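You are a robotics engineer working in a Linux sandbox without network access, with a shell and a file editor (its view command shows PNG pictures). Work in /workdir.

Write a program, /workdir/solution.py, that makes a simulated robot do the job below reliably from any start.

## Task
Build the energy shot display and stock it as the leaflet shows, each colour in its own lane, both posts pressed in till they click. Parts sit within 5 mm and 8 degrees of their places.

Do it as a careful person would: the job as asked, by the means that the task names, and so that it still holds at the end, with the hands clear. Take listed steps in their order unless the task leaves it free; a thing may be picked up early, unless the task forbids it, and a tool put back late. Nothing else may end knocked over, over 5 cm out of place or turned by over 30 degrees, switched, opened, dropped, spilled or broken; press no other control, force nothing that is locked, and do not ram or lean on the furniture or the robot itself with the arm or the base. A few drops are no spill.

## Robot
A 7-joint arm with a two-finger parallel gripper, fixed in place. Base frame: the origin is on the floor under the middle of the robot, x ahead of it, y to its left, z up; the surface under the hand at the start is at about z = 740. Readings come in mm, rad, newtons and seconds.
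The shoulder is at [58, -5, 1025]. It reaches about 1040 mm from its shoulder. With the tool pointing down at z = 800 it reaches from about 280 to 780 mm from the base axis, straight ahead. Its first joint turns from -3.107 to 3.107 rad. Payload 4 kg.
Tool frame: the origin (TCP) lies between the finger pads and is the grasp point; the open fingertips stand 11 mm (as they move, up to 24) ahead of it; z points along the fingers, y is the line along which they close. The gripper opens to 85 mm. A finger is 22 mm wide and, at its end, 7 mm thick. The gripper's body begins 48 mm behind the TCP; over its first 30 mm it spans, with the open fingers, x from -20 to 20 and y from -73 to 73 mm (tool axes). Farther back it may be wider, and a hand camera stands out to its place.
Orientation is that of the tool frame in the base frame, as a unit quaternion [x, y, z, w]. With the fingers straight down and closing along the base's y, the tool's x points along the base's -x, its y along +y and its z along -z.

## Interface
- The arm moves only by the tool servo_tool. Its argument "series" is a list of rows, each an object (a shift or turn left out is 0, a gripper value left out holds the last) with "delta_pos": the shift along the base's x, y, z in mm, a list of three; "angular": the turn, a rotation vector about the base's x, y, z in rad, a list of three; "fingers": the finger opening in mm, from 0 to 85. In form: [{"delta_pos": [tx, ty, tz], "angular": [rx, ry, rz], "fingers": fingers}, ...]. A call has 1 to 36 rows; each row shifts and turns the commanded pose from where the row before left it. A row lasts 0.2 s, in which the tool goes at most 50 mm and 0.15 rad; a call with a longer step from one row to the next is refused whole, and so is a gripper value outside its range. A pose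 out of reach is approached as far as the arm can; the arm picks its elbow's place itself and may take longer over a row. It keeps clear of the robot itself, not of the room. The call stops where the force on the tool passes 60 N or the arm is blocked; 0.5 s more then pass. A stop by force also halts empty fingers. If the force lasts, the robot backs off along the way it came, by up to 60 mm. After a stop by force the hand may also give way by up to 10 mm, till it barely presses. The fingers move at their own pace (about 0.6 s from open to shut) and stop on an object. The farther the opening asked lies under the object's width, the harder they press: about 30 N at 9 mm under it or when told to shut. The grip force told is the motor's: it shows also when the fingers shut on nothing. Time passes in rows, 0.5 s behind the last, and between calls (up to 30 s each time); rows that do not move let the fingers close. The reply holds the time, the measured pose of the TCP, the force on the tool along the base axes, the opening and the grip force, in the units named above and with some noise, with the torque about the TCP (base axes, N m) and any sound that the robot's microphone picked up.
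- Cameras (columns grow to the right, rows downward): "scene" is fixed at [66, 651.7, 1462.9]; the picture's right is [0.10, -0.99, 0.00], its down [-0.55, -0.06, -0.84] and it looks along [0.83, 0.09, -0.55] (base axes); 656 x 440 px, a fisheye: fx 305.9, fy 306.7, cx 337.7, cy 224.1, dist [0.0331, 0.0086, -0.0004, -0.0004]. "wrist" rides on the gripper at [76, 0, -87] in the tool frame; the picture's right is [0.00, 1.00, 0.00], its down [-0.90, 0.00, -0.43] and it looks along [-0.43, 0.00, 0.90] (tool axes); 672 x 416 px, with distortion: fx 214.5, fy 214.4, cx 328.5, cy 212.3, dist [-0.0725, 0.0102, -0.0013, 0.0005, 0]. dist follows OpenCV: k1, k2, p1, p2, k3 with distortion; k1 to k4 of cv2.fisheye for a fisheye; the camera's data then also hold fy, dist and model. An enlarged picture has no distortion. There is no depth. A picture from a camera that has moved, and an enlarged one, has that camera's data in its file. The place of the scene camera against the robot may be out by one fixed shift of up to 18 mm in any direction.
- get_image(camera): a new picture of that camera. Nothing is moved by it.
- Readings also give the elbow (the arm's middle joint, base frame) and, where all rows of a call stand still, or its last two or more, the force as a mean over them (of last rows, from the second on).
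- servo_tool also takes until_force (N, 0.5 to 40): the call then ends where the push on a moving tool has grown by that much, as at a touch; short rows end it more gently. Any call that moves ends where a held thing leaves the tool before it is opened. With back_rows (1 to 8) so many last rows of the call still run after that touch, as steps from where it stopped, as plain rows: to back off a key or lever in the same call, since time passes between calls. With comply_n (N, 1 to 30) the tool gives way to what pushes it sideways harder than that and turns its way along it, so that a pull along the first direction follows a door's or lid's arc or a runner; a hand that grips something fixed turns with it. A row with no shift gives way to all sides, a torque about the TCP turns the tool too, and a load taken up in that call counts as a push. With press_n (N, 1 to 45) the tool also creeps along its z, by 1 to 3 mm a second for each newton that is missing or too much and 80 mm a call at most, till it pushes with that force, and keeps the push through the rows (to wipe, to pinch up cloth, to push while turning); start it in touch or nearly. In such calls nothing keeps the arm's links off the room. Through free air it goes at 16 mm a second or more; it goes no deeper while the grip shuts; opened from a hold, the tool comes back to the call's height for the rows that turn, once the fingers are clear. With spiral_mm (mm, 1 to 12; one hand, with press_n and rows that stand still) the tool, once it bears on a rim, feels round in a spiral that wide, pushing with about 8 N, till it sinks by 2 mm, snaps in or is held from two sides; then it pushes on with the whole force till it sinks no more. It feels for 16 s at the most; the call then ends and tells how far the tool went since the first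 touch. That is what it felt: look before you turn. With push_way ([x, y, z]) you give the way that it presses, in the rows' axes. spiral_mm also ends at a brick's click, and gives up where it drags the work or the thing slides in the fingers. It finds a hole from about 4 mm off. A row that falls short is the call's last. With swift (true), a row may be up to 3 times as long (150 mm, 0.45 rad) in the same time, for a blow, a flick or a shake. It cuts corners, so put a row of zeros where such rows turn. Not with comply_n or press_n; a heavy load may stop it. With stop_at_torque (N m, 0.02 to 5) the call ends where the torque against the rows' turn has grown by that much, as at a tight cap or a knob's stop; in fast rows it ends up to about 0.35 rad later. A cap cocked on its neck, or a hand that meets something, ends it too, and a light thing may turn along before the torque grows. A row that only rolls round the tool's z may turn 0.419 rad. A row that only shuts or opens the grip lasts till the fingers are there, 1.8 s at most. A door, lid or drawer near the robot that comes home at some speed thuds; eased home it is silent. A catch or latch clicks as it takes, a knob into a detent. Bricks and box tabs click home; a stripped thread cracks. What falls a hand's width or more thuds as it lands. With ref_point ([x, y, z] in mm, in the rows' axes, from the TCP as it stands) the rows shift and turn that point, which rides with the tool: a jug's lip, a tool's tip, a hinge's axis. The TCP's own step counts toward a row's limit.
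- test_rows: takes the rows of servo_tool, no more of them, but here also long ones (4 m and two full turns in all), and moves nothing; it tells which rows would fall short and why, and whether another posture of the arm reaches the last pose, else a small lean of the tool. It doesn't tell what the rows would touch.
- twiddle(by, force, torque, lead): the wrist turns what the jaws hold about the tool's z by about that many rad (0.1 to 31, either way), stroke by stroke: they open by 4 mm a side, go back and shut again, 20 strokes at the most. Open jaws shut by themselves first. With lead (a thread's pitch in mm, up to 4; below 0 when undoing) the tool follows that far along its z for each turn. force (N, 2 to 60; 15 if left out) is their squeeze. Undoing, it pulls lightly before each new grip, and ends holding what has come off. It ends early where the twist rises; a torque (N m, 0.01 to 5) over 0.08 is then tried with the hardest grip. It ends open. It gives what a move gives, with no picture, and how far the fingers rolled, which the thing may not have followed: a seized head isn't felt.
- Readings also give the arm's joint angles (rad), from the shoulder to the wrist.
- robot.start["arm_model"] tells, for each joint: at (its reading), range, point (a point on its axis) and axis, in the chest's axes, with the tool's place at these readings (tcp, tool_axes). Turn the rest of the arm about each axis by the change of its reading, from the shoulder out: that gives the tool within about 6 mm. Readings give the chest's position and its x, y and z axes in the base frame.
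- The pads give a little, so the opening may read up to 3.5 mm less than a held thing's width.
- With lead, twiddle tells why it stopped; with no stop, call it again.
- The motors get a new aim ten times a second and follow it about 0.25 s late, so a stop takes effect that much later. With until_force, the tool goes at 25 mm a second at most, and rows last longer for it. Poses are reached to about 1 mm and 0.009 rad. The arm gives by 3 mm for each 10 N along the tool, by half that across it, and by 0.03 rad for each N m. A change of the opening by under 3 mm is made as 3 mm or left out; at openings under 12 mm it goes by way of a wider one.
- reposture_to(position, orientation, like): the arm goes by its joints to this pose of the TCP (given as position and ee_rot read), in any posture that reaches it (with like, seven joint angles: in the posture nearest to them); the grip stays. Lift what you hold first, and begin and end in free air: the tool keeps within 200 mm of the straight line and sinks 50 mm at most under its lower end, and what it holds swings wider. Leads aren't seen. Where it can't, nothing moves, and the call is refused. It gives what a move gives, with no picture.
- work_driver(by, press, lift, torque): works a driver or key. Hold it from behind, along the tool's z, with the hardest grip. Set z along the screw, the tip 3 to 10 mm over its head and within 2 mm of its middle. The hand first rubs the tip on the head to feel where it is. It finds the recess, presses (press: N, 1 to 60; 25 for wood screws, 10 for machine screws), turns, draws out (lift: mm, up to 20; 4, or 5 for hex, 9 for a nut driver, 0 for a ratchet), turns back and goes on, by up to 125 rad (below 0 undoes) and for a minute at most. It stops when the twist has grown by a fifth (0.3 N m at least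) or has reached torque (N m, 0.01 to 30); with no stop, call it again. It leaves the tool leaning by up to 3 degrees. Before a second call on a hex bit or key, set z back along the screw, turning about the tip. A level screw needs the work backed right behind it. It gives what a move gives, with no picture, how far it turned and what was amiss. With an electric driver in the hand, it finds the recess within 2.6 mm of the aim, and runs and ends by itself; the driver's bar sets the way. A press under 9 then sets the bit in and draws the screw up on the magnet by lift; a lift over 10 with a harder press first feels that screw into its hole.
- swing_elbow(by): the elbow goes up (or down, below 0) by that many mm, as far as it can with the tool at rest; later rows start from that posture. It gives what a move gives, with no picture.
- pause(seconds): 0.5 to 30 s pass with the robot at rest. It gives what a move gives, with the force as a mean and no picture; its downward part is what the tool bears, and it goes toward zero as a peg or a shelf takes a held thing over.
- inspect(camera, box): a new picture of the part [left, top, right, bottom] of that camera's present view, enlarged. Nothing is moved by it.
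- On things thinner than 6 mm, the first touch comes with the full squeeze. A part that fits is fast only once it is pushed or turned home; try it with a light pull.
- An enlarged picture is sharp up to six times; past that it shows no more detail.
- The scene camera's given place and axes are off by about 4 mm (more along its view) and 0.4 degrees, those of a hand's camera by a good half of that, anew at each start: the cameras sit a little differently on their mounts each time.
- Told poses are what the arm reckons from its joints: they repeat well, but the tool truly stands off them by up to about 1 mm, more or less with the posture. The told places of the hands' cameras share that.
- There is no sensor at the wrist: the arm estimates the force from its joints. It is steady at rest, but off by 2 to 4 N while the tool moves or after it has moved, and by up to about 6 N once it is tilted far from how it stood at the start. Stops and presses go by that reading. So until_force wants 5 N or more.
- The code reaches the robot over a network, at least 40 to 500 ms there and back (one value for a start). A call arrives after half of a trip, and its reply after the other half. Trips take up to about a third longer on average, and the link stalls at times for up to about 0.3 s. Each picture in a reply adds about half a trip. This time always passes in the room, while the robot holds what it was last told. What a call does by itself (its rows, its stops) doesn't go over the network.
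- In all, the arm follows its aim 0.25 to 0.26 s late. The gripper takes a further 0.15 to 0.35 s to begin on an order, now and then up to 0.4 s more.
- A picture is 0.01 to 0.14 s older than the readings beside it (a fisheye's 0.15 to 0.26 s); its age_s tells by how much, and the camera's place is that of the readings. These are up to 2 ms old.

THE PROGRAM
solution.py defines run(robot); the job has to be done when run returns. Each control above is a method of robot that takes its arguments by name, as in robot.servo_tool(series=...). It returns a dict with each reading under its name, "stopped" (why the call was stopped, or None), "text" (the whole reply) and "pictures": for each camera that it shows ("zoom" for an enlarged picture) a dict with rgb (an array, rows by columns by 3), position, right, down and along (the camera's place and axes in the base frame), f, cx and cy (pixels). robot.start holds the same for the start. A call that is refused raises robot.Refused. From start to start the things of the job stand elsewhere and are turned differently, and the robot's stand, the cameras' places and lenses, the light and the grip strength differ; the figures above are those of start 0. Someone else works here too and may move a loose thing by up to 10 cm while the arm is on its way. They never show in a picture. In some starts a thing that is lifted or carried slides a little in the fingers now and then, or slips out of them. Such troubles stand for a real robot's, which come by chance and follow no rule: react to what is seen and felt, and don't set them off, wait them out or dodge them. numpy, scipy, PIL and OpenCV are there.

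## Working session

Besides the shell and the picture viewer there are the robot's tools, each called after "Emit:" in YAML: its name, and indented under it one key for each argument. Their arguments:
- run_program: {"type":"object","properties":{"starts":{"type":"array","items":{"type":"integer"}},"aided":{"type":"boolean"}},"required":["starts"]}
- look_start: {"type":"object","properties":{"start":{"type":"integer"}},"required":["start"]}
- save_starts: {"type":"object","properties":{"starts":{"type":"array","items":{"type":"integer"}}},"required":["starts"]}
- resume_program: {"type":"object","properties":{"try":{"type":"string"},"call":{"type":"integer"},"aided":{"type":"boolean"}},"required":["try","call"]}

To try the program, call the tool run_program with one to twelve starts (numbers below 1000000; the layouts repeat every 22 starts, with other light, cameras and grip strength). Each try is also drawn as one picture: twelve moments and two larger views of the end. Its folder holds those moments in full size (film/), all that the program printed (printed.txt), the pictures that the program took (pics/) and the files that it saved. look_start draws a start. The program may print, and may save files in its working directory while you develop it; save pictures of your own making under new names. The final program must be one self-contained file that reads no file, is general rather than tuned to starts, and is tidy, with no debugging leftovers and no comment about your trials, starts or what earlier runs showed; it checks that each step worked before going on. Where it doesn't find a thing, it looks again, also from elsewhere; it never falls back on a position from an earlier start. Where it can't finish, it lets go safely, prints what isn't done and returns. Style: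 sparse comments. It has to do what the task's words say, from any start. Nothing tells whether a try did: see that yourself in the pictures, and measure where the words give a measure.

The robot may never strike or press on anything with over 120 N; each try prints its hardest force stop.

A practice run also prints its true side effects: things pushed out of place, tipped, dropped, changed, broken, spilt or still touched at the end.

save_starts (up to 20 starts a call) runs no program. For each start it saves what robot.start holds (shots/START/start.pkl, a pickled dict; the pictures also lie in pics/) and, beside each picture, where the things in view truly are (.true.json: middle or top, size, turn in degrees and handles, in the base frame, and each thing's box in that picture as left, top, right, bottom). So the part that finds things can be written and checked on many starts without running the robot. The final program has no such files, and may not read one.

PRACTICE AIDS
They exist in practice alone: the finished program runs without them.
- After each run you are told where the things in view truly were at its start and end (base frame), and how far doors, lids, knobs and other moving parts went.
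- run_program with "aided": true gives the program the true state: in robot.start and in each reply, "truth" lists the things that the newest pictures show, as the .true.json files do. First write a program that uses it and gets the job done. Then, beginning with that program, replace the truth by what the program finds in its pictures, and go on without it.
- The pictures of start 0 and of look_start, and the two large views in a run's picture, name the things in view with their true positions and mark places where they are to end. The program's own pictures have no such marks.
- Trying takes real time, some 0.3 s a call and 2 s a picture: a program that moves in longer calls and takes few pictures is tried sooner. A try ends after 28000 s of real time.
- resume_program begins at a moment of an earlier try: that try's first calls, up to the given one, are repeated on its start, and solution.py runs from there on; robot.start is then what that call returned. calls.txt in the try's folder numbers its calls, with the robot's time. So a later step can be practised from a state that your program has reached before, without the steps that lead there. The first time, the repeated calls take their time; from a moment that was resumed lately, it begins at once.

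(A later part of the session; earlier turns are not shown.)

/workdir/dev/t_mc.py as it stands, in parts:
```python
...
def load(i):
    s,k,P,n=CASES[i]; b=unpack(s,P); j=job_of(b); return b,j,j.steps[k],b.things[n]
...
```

```bash
cd /workdir/dev; pkill -f t_mc.py; cat src/a_geometry.py src/d_bench.py
```

```text
"""Builds and stocks the energy shot display in the leaflet's order.

Every part is found with the wrist camera by fitting its known outline to picture edges.
Lengths are in mm, angles in rad, poses are 4x4 matrices. A part's own frame has its
origin in the middle of its underside, x along its length and z up.
"""
from collections import namedtuple
from functools import lru_cache, partial
from itertools import islice, permutations, product

import cv2
import numpy as np
from numpy.linalg import inv, norm
from scipy import ndimage
from scipy.spatial import ConvexHull
from scipy.spatial.transform import Rotation

UP = np.array([0.0, 0.0, 1.0])


# ---------------------------------------------------------------- geometry

def frame(shift=(0, 0, 0), turn=(0, 0, 0)):
    pose = np.eye(4)
    pose[:3, :3] = Rotation.from_rotvec(np.array(turn, float)).as_matrix()
    pose[:3, 3] = shift
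    return pose


def flat(x, y, z=0.0, yaw=0.0):
    return frame((x, y, z), (0, 0, yaw))


def raised(pose, height):
    return flat(0, 0, height) @ pose


def backed_off(tool, distance):
    return tool @ flat(0, 0, -distance)


def turned_about(pose, point, turn):
    return frame(point, turn) @ frame(-np.asarray(point, float)) @ pose


def apply(pose, points):
    return np.asarray(points, float) @ pose[:3, :3].T + pose[:3, 3]


def turn_between(a, b):
    return Rotation.from_matrix(b[:3, :3] @ a[:3, :3].T).as_rotvec()


def heading(vector):
    return np.arctan2(vector[1], vector[0])


def wrap(angle):
    return (angle + np.pi) % (2 * np.pi) - np.pi


def unit(vector):
    return vector / np.maximum(norm(vector, axis=-1, keepdims=True), 1e-9)


def ring(radius, z=0.0, count=48):
    angles = np.arange(count) * 2 * np.pi / count
    return np.c_[radius * np.cos(angles), radius * np.sin(angles), np.full(count, float(z))]


def lattice(middle, half, step, z):
    """Rows (y) by columns (x) of points on a level square."""
    ticks = np.arange(-half, half + step / 2, step)
    x, y = np.meshgrid(middle[0] + ticks, middle[1] + ticks)
    return np.dstack([x, y, np.full(x.shape, float(z))])


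class Box:
    def __init__(self, low, high):
        self.low, self.high = np.minimum(low, high) * 1.0, np.maximum(low, high) * 1.0

    def corners(self):
        return np.array(list(product(*zip(self.low, self.high))))

    def skin(self, step):
        axes = [np.linspace(a, b, int(np.ceil((b - a) / step)) + 1) for a, b in zip(self.low, self.high)]
        points = np.array(list(product(*axes)))
        return points[self.distance(points) > -1e-6]

    def distance(self, points):
        out = np.maximum(self.low - points, points - self.high)
        return norm(np.maximum(out, 0), axis=-1) + np.minimum(out.max(axis=-1), 0)

    def hides(self, eye, points, grow):
        way = points - eye + 1e-9
        a, b = (self.low - grow - eye) / way, (self.high + grow - eye) / way
        enter, leave = np.minimum(a, b).max(axis=1), np.maximum(a, b).min(axis=1)
        return np.maximum(enter, 0) < np.minimum(leave, 1)


class Rod:
    def __init__(self, radius, bottom, top):
        self.radius, self.bottom, self.top = radius, bottom, top

    def skin(self, step):
        levels = np.linspace(self.bottom, self.top, int(np.ceil((self.top - self.bottom) / step)) + 1)
        return np.vstack([ring(self.radius, z, 10) for z in levels])

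    def distance(self, points):
        side = norm(points[:, :2], axis=1) - self.radius
        end = np.maximum(self.bottom - points[:, 2], points[:, 2] - self.top)
        return np.hypot(np.maximum(side, 0), np.maximum(end, 0)) + np.minimum(np.maximum(side, end), 0)

    def hides(self, eye, points, grow):
        way = points - eye + 1e-9
        a, b = (self.bottom - grow - eye[2]) / way[:, 2], (self.top + grow - eye[2]) / way[:, 2]
        enter, leave = np.maximum(np.minimum(a, b), 0), np.minimum(np.maximum(a, b), 1)
        nearest = np.clip(-(way[:, :2] @ eye[:2]) / (way[:, :2] ** 2).sum(axis=1), enter, leave)
        return (enter < leave) & (norm(eye[:2] + way[:, :2] * nearest[:, None], axis=1) < self.radius + grow)


def along_polygon(corners, step):
    """Evenly spread points on a closed polygon, and its direction at each."""
    sides = np.roll(corners, -1, axis=0) - corners
    lengths = norm(sides, axis=1)
    ends = np.cumsum(lengths)
    marks = np.arange(step / 2, ends[-1], step)
    index = np.searchsorted(ends, marks)
    ways = unit(sides[index])
    return corners[index] + ways * (marks - ends[index] + lengths[index])[:, None], ways


class Shape:
    """Convex pieces give the silhouette, solids the bulk, marks the rims of dark openings."""

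    def __init__(self, pieces, solids, marks=(), step=1.5):
        self.pieces, self.solids, self.step = pieces, solids, step
        self.marks = [along_polygon(mark, step) for mark in marks]
        self.corners = np.vstack(pieces)
        self.size = np.ptp(self.corners, axis=0)
        self.middle = UP * self.size[2] / 2
        self.skin = np.vstack([solid.skin(12) for solid in solids])

    def distance(self, points):
        return np.min([solid.distance(points) for solid in self.solids], axis=0)

    def hides(self, eye, points, grow):
        return np.any([solid.hides(eye, points, grow) for solid in self.solids], axis=0)

    def edges(self, eye):
        """Visible edge points, their directions, and whether each belongs to a mark."""
        points, ways = [], []
        for piece in self.pieces:
            along = unit(np.clip(eye, piece.min(axis=0), piece.max(axis=0)) - eye + 1e-6)
            right = unit(np.cross(along, (0.31, 0.95, 0.01)))
            rays = (piece - eye) @ np.array([right, np.cross(along, right), along]).T
            hull = cv2.convexHull(np.float32(1000 * rays[:, :2] / rays[:, 2:]), returnPoints=False)
            spots, directions = along_polygon(piece[hull.ravel()], self.step)
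            clear = ~self.hides(eye, eye + 4 * (spots - eye), -0.3)
            points.append(spots[clear])
            ways.append(directions[clear])
        outer = sum(map(len, points))
        points, ways = points + [m[0] for m in self.marks], ways + [-m[1] for m in self.marks]
        points, ways = np.vstack(points), np.vstack(ways)
        return points, ways, np.arange(len(points)) >= outer


def block(length, width, height, marks=(), step=3.0):
    box = Box((-length / 2, -width / 2, 0), (length / 2, width / 2, height))
    return Shape([box.corners()], [box], marks, step)


def rounded(length, faces, bottom, top, radius):
    half = [(length / 2, bottom)] + [(length / 2 - radius * (1 - np.cos(a)), top - radius * (1 - np.sin(a)))
                                     for a in np.linspace(0, np.pi / 2, 9)]
    return np.array([(side * x, y, z) for x, z in half for side in (-1, 1) for y in faces])


def plate(length, height, radius):
    solids = [Box((-length / 2, -2.5, 0), (length / 2, 2.5, height - radius)),
              Box((radius - length / 2, -2.5, 0), (length / 2 - radius, 2.5, height))]
    return Shape([rounded(length, (-2.5, 2.5), 0, height, radius)], solids, step=1.0)


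def open_pads():
    """The pads of the wide open fingers, in the tool's frame."""
    fingers = [box for side in (-1, 1) for box in (Box((-10, side * 48.4, 7), (10, side * 59, -40)),
                                                   Box((-13, side * 40.5, -22), (13, side * 59, -40)))]
    return Shape([rounded(22, (side * 42.6, side * 49.4), -27, 10.9, 5) for side in (-1, 1)], fingers, step=0.5)


def lathed(profiles, solids):
    return Shape([np.vstack([ring(r, z) for r, z in profile]) for profile in profiles], solids, step=1.0)


def oblong(x, y, length, width, z):
    return np.array([(x + a * length / 2, y + b * width / 2, z) for a, b in ((-1, -1), (1, -1), (1, 1), (-1, 1))])


# ---------------------------------------------------------------- the kit

FOOT_TOP, SEAT_FLOOR, PIN_LENGTH = 28.0, 6.0, 16.0
FLAVOURS = ("orange", "green", "purple")
LANES = (-80.0, 0.0, 80.0)
WELL_ROWS = (-4.0, 42.0, -50.0)
DIVIDER_SLOTS = (-120.0, -40.0, 40.0, 120.0)
PANEL_ROW, DIVIDER_ROW, TAG_ROW, POST_ROW = 77.5, -4.0, -90.0, 88.0
POST_HOLES = (-118.0, 118.0)
PANEL_SEAT = flat(0, PANEL_ROW, SEAT_FLOOR)
DIVIDER_SEATS = [flat(x, DIVIDER_ROW, SEAT_FLOOR, np.pi / 2) for x in DIVIDER_SLOTS]

SLOT_RIMS = ([oblong(0, PANEL_ROW, 191.4, 6.4, FOOT_TOP)]
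             + [oblong(x, DIVIDER_ROW, 6.4, 131.4, FOOT_TOP) for x in DIVIDER_SLOTS]
             + [oblong(x, TAG_ROW, 57.4, 6.4, FOOT_TOP) for x in LANES]
             + [ring(8.7, FOOT_TOP) + (x, POST_ROW, 0) for x in POST_HOLES])
WELL_RIMS = [ring(17.9, FOOT_TOP) + (x, y, 0) for x in LANES for y in WELL_ROWS]

RACK_PARTS = ([("panel", "yellow", flat(0, 125.2, 5))]
              + [("divider", "white", flat(x, 10.2, 5, np.pi / 2)) for x in (75, 25, -25, -75)]
              + [("tag", "green", flat(88, -99.8, 5)), ("tag", "orange", flat(0, -134.8, 5)),
                 ("tag", "purple", flat(-88, -99.8, 5))])
STAND_PARTS = [("post", "grey", flat(x, 0, 5)) for x in (-40, 40)]
RACK_RIMS = [apply(place, oblong(0, 0, {"panel": 192.2, "divider": 132.2, "tag": 58.2}[kind], 6.2, 15))
             for kind, _, place in RACK_PARTS]

# The leaflet's view from above: its rim, its three lanes of bottles and its red bar.
LEAFLET_REST = frame((0, 0, 5), (-0.555, 0, 0))
PLAN_RIM = oblong(136.5, 44.5, 89, 67, -1)[:, [0, 2, 1]]
PLAN_LANES = np.array([[(x + dx, -1, z) for dx in (-3, 0, 3) for z in range(24, 61, 2)] for x in (110, 136, 162)])
PLAN_BAR = flat(*apply(LEAFLET_REST, (137, -1, 77.5)) - 8 * UP)

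SHAPES = {
    "foot": block(272, 210, FOOT_TOP, marks=SLOT_RIMS + WELL_RIMS, step=2.5),
    "rack": block(248, 303.5, 20, marks=RACK_RIMS, step=2.5),
    "stand": block(128, 44, 25),
    "header": block(268, 22, 50, step=1.5),
    "panel": plate(190, 82, 8),
    "divider": plate(130, 56, 16),
    "tag": plate(56, 50, 4),
    "bottle": lathed([[(15.5, 0), (17, 2), (17, 66), (12, 78)], [(13, 79), (13, 94)]],
                     [Rod(17, 2, 66), Rod(14.5, 0, 72), Rod(13, 72, 94)]),
    "post": lathed([[(7, 0), (8, 1), (8, 136)], [(4.5, 136), (4.5, 150), (3, 152)]],
                   [Rod(8, 1, 136), Rod(4.5, 0, 150)]),
    "pads": open_pads(),
    "leaflet": block(424, 2, 302, marks=[PLAN_RIM]),
    "bar": block(90, 2, 8, step=1.5),
}

ROUND = ("bottle", "post")
LONG = ("panel", "divider", "header")
HOLDERS = ("foot", "rack", "stand")


class Thing:
    """A part or holder; it rides with the thing or hand that it is in."""

    def __init__(self, kind, colour, local, holder=None):
        self.kind, self.colour, self.shape = kind, colour, SHAPES[kind]
        self.local, self.holder = local, holder

    def __str__(self):
        return f"{self.colour} {self.kind}"

    @property
    def pose(self):
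        return self.local if self.holder is None else self.holder.pose @ self.local

    @pose.setter
    def pose(self, pose):
        self.local = pose if self.holder is None else inv(self.holder.pose) @ pose

    @property
    def middle(self):
        return apply(self.pose, self.shape.middle)

    @property
    def corners(self):
        return apply(self.pose, self.shape.corners)

    @property
    def skin(self):
        return apply(self.pose, self.shape.skin)

    @property
    def upright(self):
        return self.pose[2, 2] > 0.999

    def hand_to(self, holder):
        pose = self.pose
        self.holder = holder
        self.pose = pose

    def distance(self, points):
        return self.shape.distance(apply(inv(self.pose), points))

    def hides(self, eye, points, grow):
        back = inv(self.pose)
        return self.shape.hides(apply(back, eye), apply(back, points), grow)


# ---------------------------------------------------------------- the hand

def fingertip(gap):
    """How far the fingertips stand ahead of the TCP."""
    return np.interp(gap, (0, 16, 26, 40, 56, 66, 85), (24.2, 24, 23.5, 22, 19.3, 17, 11))


def hand_boxes(gap):
    tip, half = fingertip(gap), gap / 2
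    boxes = [Box((-19, -26, -46), (19, 26, -60)), Box((-19, -42, -60), (19, 42, -92)),
             Box((-14, -68, -60), (14, 68, -90)), Box((-36, -36, -92), (36, 36, -330)),
             Box((-52, -17, -80), (-30, 17, -120)), Box((63, -14, -78), (95, 14, -113)),
             Box((35, -45, -130), (75, 45, -160))]
    for side in (-1, 1):
        boxes += [Box((-11, side * half, tip), (11, side * (half + 7), tip - 38)),
                  Box((-8, side * half, tip - 6), (8, side * (half + 13.5), tip - 42)),
                  Box((-15, side * (half + 2), tip - 41), (15, side * (half + 19), tip - 56)),
                  Box((-14, side * (half + 2), tip - 45), (14, side * (half + 32), tip - 58)),
                  Box((-19, side * 8, tip - 55), (19, side * min(half + 43, 73), -62))]
    return boxes


@lru_cache(maxsize=None)
def hand_skin(*gaps):
    """Points on the hand at these openings, bar the very fingertips, which may touch what lies below."""
    boxes = [Box(box.low, np.minimum(box.high, (99, 99, fingertip(gap) - 5))) for gap in gaps for box in hand_boxes(gap)]
    return np.unique(np.vstack([box.skin(7 - box.low[2] / 30) for box in boxes]), axis=0)


# ---------------------------------------------------------------- what stands where

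# Seen from the foot's bearing: angle, roll and lean of the views over the table.
SURVEY = (((0, 0, 0.2), (0.42, 0, 0.25), (0.42, 1.57, 0.25), (-0.42, 0, 0.25), (-0.42, -1.57, 0.35)),
          ((-0.55, -0.7, 0.3), (-0.2, 0.8, 0.35), (0.2, -0.8, 0.35), (0.7, 0.4, 0.3)))


def inside_by(outline, points):
    """How far the points lie within the convex hull of the outline, seen from above."""
    sides = ConvexHull(outline[:, :2]).equations
    return -(points[:, :2] @ sides[:, :2].T + sides[:, 2]).max(axis=1)


class Bench:
    def __init__(self, arm):
        self.arm, self.table = arm, 740.0
        self.foot = Thing("foot", "black", np.eye(4))
        self.things, self.lanes, self.outline = [self.foot], {}, None

    def distance(self, points, but):
        return np.min([thing.distance(points) for thing in self.things if thing is not but], axis=0)

    def clearance(self, points, but=()):
        """The least distance from the points to the things, as far as it matters."""
        room = 40.0
        for thing in self.things:
            near = norm(points - thing.middle, axis=1) < norm(thing.shape.size) / 2 + room
            if thing not in but and near.any():
                room = min(room, thing.distance(points[near]).min())
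        return room

    def beyond(self, points):
        """How far the points stand out over the work and the robot's base, where the room is unknown."""
        return -inside_by(np.vstack([self.outline, SHOULDER + ring(280)]), points).min()

    def skyline(self, margin, but):
        """A function that gives, for points, the top of whatever stands within the margin."""
        def cells(points):
            return tuple(np.int32(np.clip(points[..., i] / 4 + 350.5, 0, 699)) for i in (0, 1))

        tops = np.full((700, 700), self.table)
        for thing in self.things:
            if thing is not but:
                np.maximum.at(tops, cells(thing.skin), thing.skin[:, 2])
        tops = cv2.dilate(tops, cv2.getStructuringElement(cv2.MORPH_ELLIPSE, (margin // 4 * 2 + 7,) * 2))
        tops = cv2.erode(tops, np.ones((5, 5)))
        return lambda points: tops[cells(points)]

    def worth(self, spots, rooms, far=580):
        """How good these spots are for a part: roomy, well on the table and not too far out."""
        too_far = np.maximum(norm((spots - SHOULDER)[:, :2], axis=1) - far, 0)
        return np.minimum(rooms, inside_by(self.outline, spots)) - 0.3 * too_far

    def free_spots(self):
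        spots = lattice(self.foot.middle, 480, 20, self.table).reshape(-1, 3)
        worth = self.worth(spots, self.distance(spots + 10 * UP, self.arm.load).clip(max=110))
        for _ in range(5):
            yield spots[worth.argmax()]
            worth[norm(spots - spots[worth.argmax()], axis=1) < 90] = -np.inf

    def headroom(self, gap):
        """A function that gives how far the tool must rise to be clear, with a load that may swing."""
        load, body = self.arm.load, hand_skin(round(max(self.arm.gap, gap or 0)))[::2]
        for swing in (-0.08, 0.08) if load else ():
            body = np.vstack([body, apply(frame(turn=(0, swing, 0)) @ load.local, load.shape.skin)])
        skyline = self.skyline(18, load)

        def lacking(tool):
            points = apply(leaned_into_reach(tool), body)
            return max((skyline(points) + 26 - points[:, 2]).max(), 0)

        return lacking

    def go(self, goal, gap=None, lowest=0.0):
        """Travels high enough for the hand and its load to clear what stands on the way."""
        arm, lacking = self.arm, self.headroom(gap)
        arm.mend_posture()
        arc = arm.arc(goal, self.table + max(lowest, 60 if arm.load else 150))
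        way = np.linspace(0, norm(arc[-1][:3, 3] - arc[0][:3, 3]), len(arc))
        lifts = np.zeros(len(arc))
        lifts[[0, -1]] = np.array([arm.aim[2, 3], goal[2, 3]]) - arc[0][2, 3]
        for _ in range(2):
            lifts += [lacking(raised(*pair)) for pair in zip(arc, lifts)]
            lifts = np.maximum((lifts - np.abs(way[:, None] - way)).max(axis=1), 0)
        up, down = ([leaned_into_reach(pose) for pose in straight(end, raised(end, arc[0][2, 3] + lift - end[2, 3]))]
                    for end, lift in ((arm.aim, lifts[0]), (goal, lifts[-1])))
        arm.arrive(up, speed=25, rest=0)
        path = [leaned_into_reach(raised(*pair)) for pair in zip(arc, lifts)] + down[::-1] + [goal]
        # The elbow drifts aside as the tool leans sideways, so such a way is gone in legs.
        for leg in np.array_split(path, 1 + int(abs(to_polar(goal)[4] - to_polar(arm.aim)[4]) / 0.22)):
            arm.arrive(list(leg), speed=30 if arm.load else 42, gap=gap)
            arm.keep_elbow_up()

    def view_from(self, point, roll, lean, points=None):
        tool, gap = upright_tool(point, bearing(point) + roll, lean), None if self.arm.load else 85
        self.go(leaned_into_reach(raised(tool, self.headroom(gap)(tool)), spare=8), gap, lowest=210)
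        return self.arm.look(points)

    def views_round(self, middle, offset, points=None):
        middle = around_base(np.clip(radius_of(middle), 330, 680), bearing(middle), self.table)
        while self.outline is not None and self.beyond(middle[None]) > -65:
            middle += 5 * unit((self.outline.mean(axis=0) - middle) * (1, 1, 0))
        for roll in (-2.0, 0, 2.0) if self.arm.joints[6] < 0 else (2.0, 0, -2.0):
            yield self.view_from(apply(flat(*middle, bearing(middle) + roll), (offset, 0, 210)), roll, 0.1, points)

    def spot_foot(self, view, half):
        fits = [Fit([view], self.foot, [], on_table(8, 0.06, 10), (6, 3, 1.5), guess)
                for rough in find([view], self.foot, self.table, view.tool[:3, 3], half, [], least=0.2)
                for guess in either_way(self.foot, rough.pose)]
        fits = [fit for fit in fits if fit.support > 0.5]
        if fits:
            self.foot.pose = max(fits, key=lambda fit: fit.support).pose
        return bool(fits)

    def find_foot(self):
        view = self.arm.look()
        for angle in (0.6, 0, 1.2, -0.5, 0.3):
            if self.spot_foot(view, 500):
                middle = self.foot.middle
                view = self.view_from(around_base(min(radius_of(middle), 520), bearing(middle), 1040), 0, 0.2)
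                if self.spot_foot(view, 200) and self.calibrate() > 0.8:
                    self.table = self.foot.pose[2, 3]
                    return
            view = self.view_from(around_base(480, angle, 1100), 0, 0.2)
        raise Impasse("the display's foot isn't to be seen")

    def calibrate(self):
        arm, foot_views, pad_views = self.arm, [], []
        for view in self.views_round(self.foot.middle, -45, self.foot.pose[:3, 3] + ring(120)):
            foot_views.append(view)
            pad_views.append(arm.look(apply(arm.pose, SHAPES["pads"].corners * 1.1)))
            pad_views[-1].free[:] = 1
        agreement = calibrate(arm.mount, self.foot, foot_views, pad_views)
        arm.mount.cast = colour_cast(foot_views, self.foot)
        return agreement

    def survey(self):
        self.find_foot()
        middle, views = self.foot.middle, []
        for stations in SURVEY:
            for angle, roll, lean in stations:
                point = around_base(min(radius_of(middle), 520) - 10, bearing(middle) + angle, self.table + 335)
                views.append(self.view_from(point, roll, lean))
            try:
                return self.take_stock(views)
            except Trouble:
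                if stations is SURVEY[-1]:
                    raise

    def add(self, views, kind, colour, count=1, contents=()):
        thing = Thing(kind, colour, np.eye(4))
        parts = [Thing(*content, thing) for content in contents]
        fits = find(views, thing, self.table, self.foot.middle, 640, self.things + parts, count)
        if len(fits) < count:
            raise Trouble(f"not every {thing} is to be seen")
        thing.pose = fits[0].pose
        self.things += [thing] + parts + [Thing(kind, colour, fit.pose) for fit in fits[1:]]

    def read_leaflet(self, views):
        leaflet, fits = Thing("leaflet", "white", np.eye(4)), []
        bars = matches(views, Thing("bar", "red", np.eye(4)), self.table + PLAN_BAR[2, 3],
                       self.foot.middle, 640, self.things, room=45)
        for (_, bar), turn in product(islice(bars, 4), (0, np.pi)):
            guess = bar @ flat(0, 0, 0, turn) @ inv(PLAN_BAR) @ LEAFLET_REST
            fits.append(Fit(views, leaflet, self.things, (6, 6, 4, 0.02, 0.03, 0.05), (14, 9, 5, 3),
                            guess, guess @ frame(PLAN_RIM.mean(axis=0))))
        fits = [fit for fit in fits if fit.support > 0.6]
        if not fits:
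            raise Trouble("the leaflet isn't to be seen")
        leaflet.pose = max(fits, key=lambda fit: fit.support).pose
        self.things.append(leaflet)
        shown = {colour: sum(sample(view.likeness(colour) * view.free, view.project(apply(leaflet.pose, PLAN_LANES)))
                             for view in views).mean(axis=1) for colour in FLAVOURS}
        order = max(permutations(FLAVOURS), key=lambda order: sum(shown[c][i] for i, c in enumerate(order)))
        self.lanes = dict(zip(order, LANES))

    def take_stock(self, views):
        self.things = [self.foot]
        self.add(views, "rack", "wood", contents=RACK_PARTS)
        self.add(views, "header", "red")
        self.read_leaflet(views)
        for colour in FLAVOURS:
            self.add(views, "bottle", colour, len(WELL_ROWS))
        self.add(views, "stand", "wood", contents=STAND_PARTS)
        corners = np.vstack([thing.corners for thing in self.things])
        self.outline = corners[ConvexHull(corners[:, :2]).vertices]

    def confirm(self, views, thing, leeway, spans=(6, 3, 1.5), pivot=None, least=0.45):
        """Whether the thing is about where it should be; if so, its pose is brought up to date."""
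        fit = Fit(views, thing, self.things, leeway, spans, pivot=pivot)
        if fit.support > least:
            thing.pose = fit.pose
        return fit.support > least

    def find_in_hand(self, view):
        """Brings the load's pose up to date, if it has slid or swung between the pads."""
        tool, part = self.arm.pose, self.arm.load
        guesses = [raised(tool, -slide) @ frame(turn=(0, swing, 0)) @ part.local
                   for slide, swing in product((0, 10), (0, -0.1, 0.1, -0.2, 0.2))]
        fits = [Fit([view], part, self.things, (2, 0.3, 3, 0.02, 0.05, 0), (8, 4, 2, 1), guess, tool)
                for guess in guesses]
        best = max(fits, key=lambda fit: fit.support + 0.15 * (fit is fits[0]))
        if best.support > 0.35:
            part.pose = best.pose

    def sightings(self, views, thing, middle):
        """Poses in which the thing shows: standing on the table, or lying anyhow and looked at more closely."""
        if thing.kind in (*HOLDERS, "bottle", "header"):
            for fit in find(views, thing, self.table, middle, 160, self.things):
                if thing.kind == "header":
                    fit = any_way_up(views, thing, self.things, fit.pose, on_table(2, 0.02), (2,))
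                if fit.support > 0.55:
                    yield fit.pose
        if thing.kind not in HOLDERS:
            for fit in find_fallen(views, thing, middle, 150, self.things, self.skyline(0, thing))[:2]:
                seen = Thing(thing.kind, thing.colour, fit.pose)
                if fit.score > (0.38 if inside_by(self.outline, seen.middle[None]) > 10 else 0.55):
                    closer = list(self.views_round(seen.middle, -10, 1.3 * seen.corners - 0.3 * seen.middle))
                    check = any_way_up(closer, thing, self.things, fit.pose, fit.leeway, (9, 6, 3, 1.5))
                    seen.pose = check.pose
                    possible = seen.corners[:, 2].min() > self.table - 5 and self.distance(seen.middle[None], thing) > -2
                    if possible and check.support > max(0.95 - fit.score, 0.35):
                        yield check.pose

    def find_again(self, views, thing, middle):
        if self.confirm(views, thing, on_table(4, 0.03), least=0.62):
            return True
        pose = next(self.sightings(views, thing, middle), None)
        if pose is not None:
            thing.holder, thing.pose = None, pose
        return pose is not None

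    def review(self, thing):
        """Finds the thing and its neighbours again: round where it was, then farther afield."""
        last = thing.middle
        spots = lattice(last, 660, 220, self.table).reshape(-1, 3)
        for spot in sorted(spots[inside_by(self.outline, spots) > -100], key=lambda spot: norm(spot - last)):
            views = list(self.views_round(spot, 20))
            for other in self.things:
                loose = other.holder is None and other is not thing and other.kind != "leaflet"
                if loose and other.distance(spot[None]) < 110:
                    self.find_again(views, other, other.middle)
            if self.find_again(views, thing, spot):
                return
        raise Impasse(f"the {thing} isn't to be found")
```

```bash
cd /workdir/dev; cat src/f_job.py; python3 -c "
import pickle
R=pickle.load(open('mcres.pkl','rb'))
for i in (160,240,6,162,30,70,190,272,270): print(R.get(i))
print(len(R))"
```

```text
# ---------------------------------------------------------------- seating a part

NUDGES = np.vstack([np.zeros((2, 3)), ring(1.2, count=4), ring(2.2, count=8)[1::2], ring(2.6, count=2)])


class Seating:
    """Brings the part in the hand home to a pose in the foot. The seat is the level frame under it there."""

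    def __init__(self, bench, goal):
        self.bench, self.arm, self.foot, self.part = bench, bench.arm, bench.foot, bench.arm.load
        self.depth = PIN_LENGTH if self.part.kind == "header" else FOOT_TOP - SEAT_FLOOR
        home = Thing(self.part.kind, self.part.colour, inv(self.foot.pose) @ goal)
        self.seat = flat(*home.middle[:2], home.corners[:, 2].min(), heading(home.pose[:, 1]) - np.pi / 2)
        self.rest = inv(self.seat) @ home.pose

    @property
    def mouth(self):
        return raised(self.foot.pose @ self.seat, self.depth)

    @property
    def offset(self):
        return inv(self.mouth) @ self.part.pose @ inv(self.rest)

    @property
    def height(self):
        return self.offset[2, 3]

    @property
    def clicked(self):
        return self.part.kind == "post" and any(word in self.arm.sounds for word in ("snap", "click"))

    def tool(self, height, offset=np.eye(4)):
        return raised(self.mouth, height) @ offset @ self.rest @ inv(self.part.local)

    def approach(self, again):
        """Where the part hides most of the foot, the picture serves only as a check."""
        high = max(self.bench.table + 115 - self.mouth[2, 3], 45)
        self.bench.go(leaned_into_reach(self.tool(high)))
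        view = self.arm.look()
        if Fit([view], self.part, self.bench.things, (1, 1, 1, 0.01, 0.01, 0), (3, 2, 1)).support < 0.35:
            self.bench.find_in_hand(view)
        fit = Fit([view], self.foot, self.bench.things, on_table(3, 0.02), (4, 2, 1))
        if fit.count > 250 and fit.support > 0.5:
            self.foot.pose = fit.pose
        elif again or fit.support < 0.6:
            self.bench.review(self.foot)
            self.bench.go(leaned_into_reach(self.tool(high)))
        self.arm.move(self.tool(high), speed=10, rest=0)
        self.arm.move(self.tool(25), speed=5, until_force=12)

    def aim(self, doubt):
        """Sees the seat and the part in one picture, so that the camera's errors cancel."""
        view = self.arm.look(np.vstack([self.part.corners, apply(self.mouth, ring(40))]))
        if self.part.kind != "header":
            self.bench.confirm([view], self.foot, on_table(1, 0.004), (2, 1, 0.6), self.mouth)
        across = self.arm.pose[:3, 1]
        pivot = flat(*self.arm.pose[:3, 3], heading(across) + np.pi / 2)
        return self.bench.confirm([view], self.part, (doubt, 0.3, 0, 0, 0.015, 0), (2 * doubt, 1.5, 0.6), pivot, 0.35)

    def touch(self):
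        """Sets the part down beside its seat, which levels it in the fingers and tells how far it hangs."""
        beside = flat(11, 0) if self.part.kind == "header" else flat(0, 6)
        self.arm.move(self.tool(self.height, beside), speed=5, rest=0)
        force = 15 if self.part.kind in LONG else 7
        if not self.arm.follow(straight(self.arm.aim, self.tool(-16, beside)), speed=2, until_force=force):
            raise Trouble("there is nothing to be felt beside its seat")
        sunk = max(-self.height, 0)
        self.part.pose = self.mouth @ flat(*self.offset[:2, 3], 0, heading(self.offset[:, 0])) @ self.rest
        self.arm.move(self.tool(8 + 2 * sunk, beside), speed=5, rest=0)
        self.arm.move(self.tool(14 + 2 * sunk), speed=5)

    def way_in(self, nudge):
        """A long plate goes in with one corner first, which then slides to the slot's end."""
        stages = [self.tool(10, nudge), self.tool(-self.depth - 8, nudge)]
        if self.part.kind in ("panel", "divider"):
            half = np.abs(self.rest[0, :3]) @ self.part.shape.size / 2

            def tipped(side, height, shift):
                tilt = turned_about(flat(side * shift, 0), (side * half, 0, 0), (0, side * 4 / half, 0))
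                return self.tool(height, nudge @ tilt)

            first = max((-1, 1), key=lambda side: reach_left(tipped(side, 0, 0)))
            stages[:1] = [tipped(first, *stage) for stage in ((8, -2.5), (-3, -2.5), (-5, 1.5), (-10, 1.2))]
            stages.insert(-1, self.tool(-12, nudge))
        return [self.tool(self.height - 1, nudge)] + [p for a, b in zip(stages, stages[1:]) for p in straight(a, b)]

    def lower(self, nudge):
        """Whether the part went all the way down; a mere brush on the way is pushed past."""
        path = self.way_in(nudge)
        for _ in range(4):
            before = self.arm.pose[2, 3]
            stopped = self.arm.follow([pose for pose in path if pose[2, 3] < before - 0.5], speed=2, until_force=8)
            if abs(self.height + self.depth) < 3 or self.clicked:
                return True
            if not stopped or before - self.arm.pose[2, 3] < 0.7 or self.height > 2:
                break
        return False

    def press(self):
        for force in (16, 26, 36, 45, 45, 45):
            if not self.clicked:
                self.arm.servo([{}] * 6, press_n=force, push_way=[0, 0, -1])
        return self.clicked

    def run(self):
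        kind = self.part.kind
        for attempt, nudge in enumerate(NUDGES * (1.6 if kind == "header" else 1)):
            self.approach(again=attempt > 0)
            self.arm.sounds = ""
            if attempt or kind in LONG:
                self.touch()
            if not self.aim(2.5 if attempt or kind in LONG else 1) and attempt > 1:
                raise Trouble("it has shifted in the fingers")
            if self.lower(frame(nudge)) and (kind != "post" or self.press()):
                self.arm.unload(self.foot)
                self.part.local = self.seat @ self.rest
                return
            self.arm.move(raised(self.arm.aim, self.depth + 8), speed=6, rest=0)
        raise Trouble("it doesn't go in")


# ---------------------------------------------------------------- the job

# Where the foot and the rack can be pulled by: the web between two wells, and a divider. Tool, width, opening.
HANDLES = {"foot": (upright_tool((40, DIVIDER_ROW, FOOT_TOP + 5), np.pi / 2), 51.5, 68),
           "rack": (upright_tool((25, 10.2, 55), np.pi / 2), 5, 24)}

Step = namedtuple("Step", "kind colour seat")


class Job:
    def __init__(self, robot):
        self.arm = Arm(robot)
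        self.bench = Bench(self.arm)
        self.steps, self.grip = None, None

    def leaflet_steps(self):
        lanes = self.bench.lanes.items()
        return ([Step("panel", "yellow", PANEL_SEAT)]
                + [Step("divider", "white", seat) for seat in DIVIDER_SEATS]
                + [Step("bottle", colour, flat(x, y, SEAT_FLOOR)) for y in WELL_ROWS for colour, x in lanes]
                + [Step("tag", colour, flat(x, TAG_ROW, SEAT_FLOOR)) for colour, x in lanes]
                + [Step("post", "grey", flat(x, POST_ROW, SEAT_FLOOR)) for x in POST_HOLES]
                + [Step("header", "red", flat(0, POST_ROW, SEAT_FLOOR + SHAPES["post"].size[2] - PIN_LENGTH))])

    def parts_for(self, step):
        parts = [t for t in self.bench.things if (t.kind, t.colour) == step[:2] and t.holder is not self.bench.foot]
        return sorted(parts, key=lambda part: radius_of(part.middle))

    def plans_for(self, part, step, ways=()):
        return route(self.bench, part, part.pose, twins(part.kind, self.bench.foot.pose @ step.seat), ways)

    def close_on(self, tool, width):
        """Goes in gently; the fingertips may come to rest a little short, on what the part lies on."""
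        arm = self.arm
        if arm.follow(arm.way_to(tool), speed=5, until_force=10):
            arm.move(raised(arm.aim, 1), speed=2)
        if norm(arm.pose[:3, 3] - tool[:3, 3]) > 6 or norm(turn_between(arm.pose, tool)) > 0.05:
            raise Trouble("the fingers don't get round it")
        arm.grip(max(width - 10, 0))
        if not (arm.gripping and -4.5 < arm.gap - width < 2.5):
            raise Trouble("the fingers didn't get it")

    def pull_needed(self, holder):
        """The least shift of the foot or the rack that brings the long parts and their seats into reach."""
        bench, home = self.bench, holder.pose

        def lacking(shift):
            holder.pose = frame(shift + 4 * unit((holder.middle - SHOULDER) * (1, 1, 0))) @ home
            count = sum(not self.plans_for(self.parts_for(step)[-1], step) for step in self.steps if step.kind in LONG)
            holder.pose = home
            return count

        riders = [t for t in bench.things if holder in (t, t.holder)]
        shifts = [apply(flat(0, 0, 0, bearing(holder.middle) + angle), (-length, 0, 0))
                  for length, angle in product((22, 42, 80, 140) if lacking(0) else (), (0, -0.6, 0.6))]
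        return min([np.zeros(3)] + [s for s in shifts if bench.clearance(holder.skin + s + 5 * UP, riders) > 4],
                   key=lacking)

    def pull(self, holder, shift):
        arm, (handle, width, opening) = self.arm, HANDLES[holder.kind]
        handle = min(twins(holder.kind, handle), key=lambda tool: reach_cost(holder.pose @ tool))
        self.bench.go(leaned_into_reach(raised(holder.pose @ handle, 50)), opening)
        if self.bench.confirm([arm.look()], holder, on_table(4, 0.02)):
            self.close_on(holder.pose @ handle, width)
            arm.move(frame(shift) @ arm.aim, speed=4)
            holder.pose = frame(shift) @ holder.pose

    def bring_into_reach(self, holder):
        for _ in range(4):
            shift = self.pull_needed(holder)
            if not shift.any():
                return
            goal = holder.middle + shift
            try:
                self.pull(holder, shift)
            except Trouble as trouble:
                print(f"{holder}: {trouble}; looking again")
            self.arm.grip(HANDLES[holder.kind][2])
            self.bench.review(holder)
            if norm(holder.middle - goal) < 5:
                return

    def take(self, plan):
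        arm, bench, part, grip = self.arm, self.bench, plan.part, plan.grip
        part.pose, self.grip, holder = plan.start, grip, part.holder
        bench.go(leaned_into_reach(backed_off(part.pose @ grip.tool, grip.approach)), grip.opening)
        views = [arm.look()]
        held = holder and bench.confirm(views, holder, on_table(4, 0.02))
        if holder is bench.foot:
            slot = flat(*part.middle[:2], bench.table + FOOT_TOP / 2)
            bench.confirm(views, part, (1, 1, 0, 0.08, 0.08, 0.01), (14, 9, 5, 3, 1.5), slot)
        elif not (bench.confirm(views, part, on_table(0.5, 0.01) if held else on_table(4, 0.03)) or held):
            raise Trouble("it isn't where it was")
        arm.move(backed_off(part.pose @ grip.tool, grip.approach - 12))
        self.close_on(part.pose @ grip.tool, grip.width)
        part.hand_to(arm)
        part.local, arm.load = frame((part.local @ grip.tool)[:3, 3] * (1, 0, 1)) @ inv(grip.tool), part
        if holder and holder.kind == "stand":
            self.draw_from(holder)
        else:
            arm.move(raised(arm.aim, 30), speed=6, rest=0)

    def draw_from(self, stand):
        """The light stand wedges on a post if its far end sags, so the post is leaned towards that end."""
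        arm, start, base = self.arm, self.arm.aim, self.arm.load.pose[:3, 3]
        for lean in (0.025, 0.05, 0, 0.075):
            leaned = turned_about(start, base, lean * unit(np.cross(UP, stand.middle - base)))
            arm.follow([leaned, raised(leaned, 30)], speed=3, spin=0.02)
            if self.bench.confirm([arm.look()], stand, on_table(2, 0.03), (4, 2.5, 1.5), least=0.4):
                return
            arm.follow([leaned], speed=3, until_force=8)
        raise Trouble("the stand clings to it")

    def set_down(self, goal):
        arm, part = self.arm, self.arm.load
        self.bench.go(leaned_into_reach(raised(goal @ inv(part.local), 32)))
        self.bench.find_in_hand(arm.look(part.corners))
        tool = goal @ inv(part.local)
        arm.follow(straight(arm.aim, raised(tool, 12)) + [raised(tool, -10)], speed=2, until_force=6)
        arm.unload(None)
        part.pose = goal

    def put(self, goal):
        if on_foot(self.bench, self.arm.load, goal) and abs(goal[2, 1]) < 0.5:
            Seating(self.bench, goal).run()
        else:
            self.set_down(goal)
        self.arm.grip(self.grip.release)
        self.arm.follow(self.arm.way_to(backed_off(self.arm.aim, 30)), speed=10, rest=0)

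    def empty_hand(self):
        """Sets the part in the hand, if there is one, on a free spot of the table."""
        bench, part = self.bench, self.arm.load
        if part:
            goals = resting_places(bench, part, "upright") + resting_places(bench, part, "lying")
            _, goal = cheapest(goals, self.grip, np.inf, partial(putting_cost, bench, part, self.grip, True))
            if goal is None:
                raise Impasse(f"there is no room to put the {part} down")
            self.put(goal)
        elif self.arm.squeeze > 2:
            self.arm.grip(min(self.arm.gap + 16, 85))

    def drag_out(self, part):
        arm, gap = self.arm, 26 if part.kind == "bottle" else 12
        tool, shift = way_out(self.bench, part, gap)
        self.bench.go(backed_off(tool, 25), gap)
        if arm.follow(straight(arm.aim, backed_off(tool, -20)), speed=2, until_force=6):
            arm.follow(straight(arm.aim, frame(shift) @ arm.aim), speed=5, press_n=7)

    def next_moves(self, parts, step, misses):
        """Plans that seat one of the parts, maybe by way of the table; each missed grip brings another approach."""
        rising = [("upright",)] + [("on end",), ("on end", "upright"), ("on end", "on end")] * (step.kind not in ROUND)
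        laid = [("lying", *ways) for ways in rising[step.kind in LONG:]]
        choices = [()] + (rising + laid, laid + rising, [])[misses % 3]
        return handiest(self.plans_for(part, step, ways) for ways, part in product(choices, parts))

    def fill(self, step):
        parts, misses, in_doubt = self.parts_for(step), 0, False
        for _ in range(16):
            try:
                if in_doubt:
                    self.empty_hand()
                    self.bench.review(parts[0])
                plans = self.next_moves(parts, step, misses)
                misses, in_doubt = misses + 1 if len(plans) > 1 else 0, not plans
                if not plans:
                    self.drag_out(parts[0])
                    continue
                parts = [plans[0].part]
                self.take(plans[0])
                misses = 0
                self.put(plans[0].goal)
                if len(plans) == 1:
                    return
            except Trouble as trouble:
                print(f"{parts[0]}: {trouble}; looking again")
                in_doubt = True
        raise Impasse("too many attempts failed")

    def work(self):
        self.bench.survey()
        self.steps = self.leaflet_steps()
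        for holder in self.bench.things:
            if holder.kind in HANDLES:
                self.bring_into_reach(holder)
        while self.steps:
            if self.steps[0].kind == "header":
                self.bench.review(self.bench.foot)
            self.fill(self.steps[0])
            del self.steps[0]

    def withdraw(self):
        self.empty_hand()
        angle = bearing(self.arm.pose[:3, 3])
        self.bench.go(upright_tool(around_base(400, angle, self.bench.table + 320), angle), 85)


def run(robot):
    job = Job(robot)
    try:
        job.work()
        print("The display is built and stocked.")
    except (Trouble, Impasse, robot.Refused) as trouble:
        left = ", ".join(f"{step.colour} {step.kind}" for step in job.steps or ()) or "the whole display"
        print(f"Not done: {left} ({trouble})")
    try:
        job.withdraw()
    except (Trouble, Impasse, robot.Refused) as trouble:
        print(f"The hand couldn't withdraw: {trouble}")
(160, 'panel', False, ' D45 D15 D15', 266.470006942749)
(240, 'panel', False, ' D15 D15 D15', 113.05163645744324)
(6, 'divider', False, ' D15 D120 D15', 13.951470375061035)
(162, 'divider', True, ' D105 L8 E6 S6', 150.79886507987976)
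(30, 'tag', True, ' E5 U5 S1', 10.337636470794678)
(70, 'tag', False, ' NONE', 1.47282075881958)
(190, 'tag', False, ' NONE', 1.7285642623901367)
(272, 'tag', False, ' NONE', 1.4460103511810303)
(270, 'tag', False, ' D15 NONE', 3.28011155128479)
156
```

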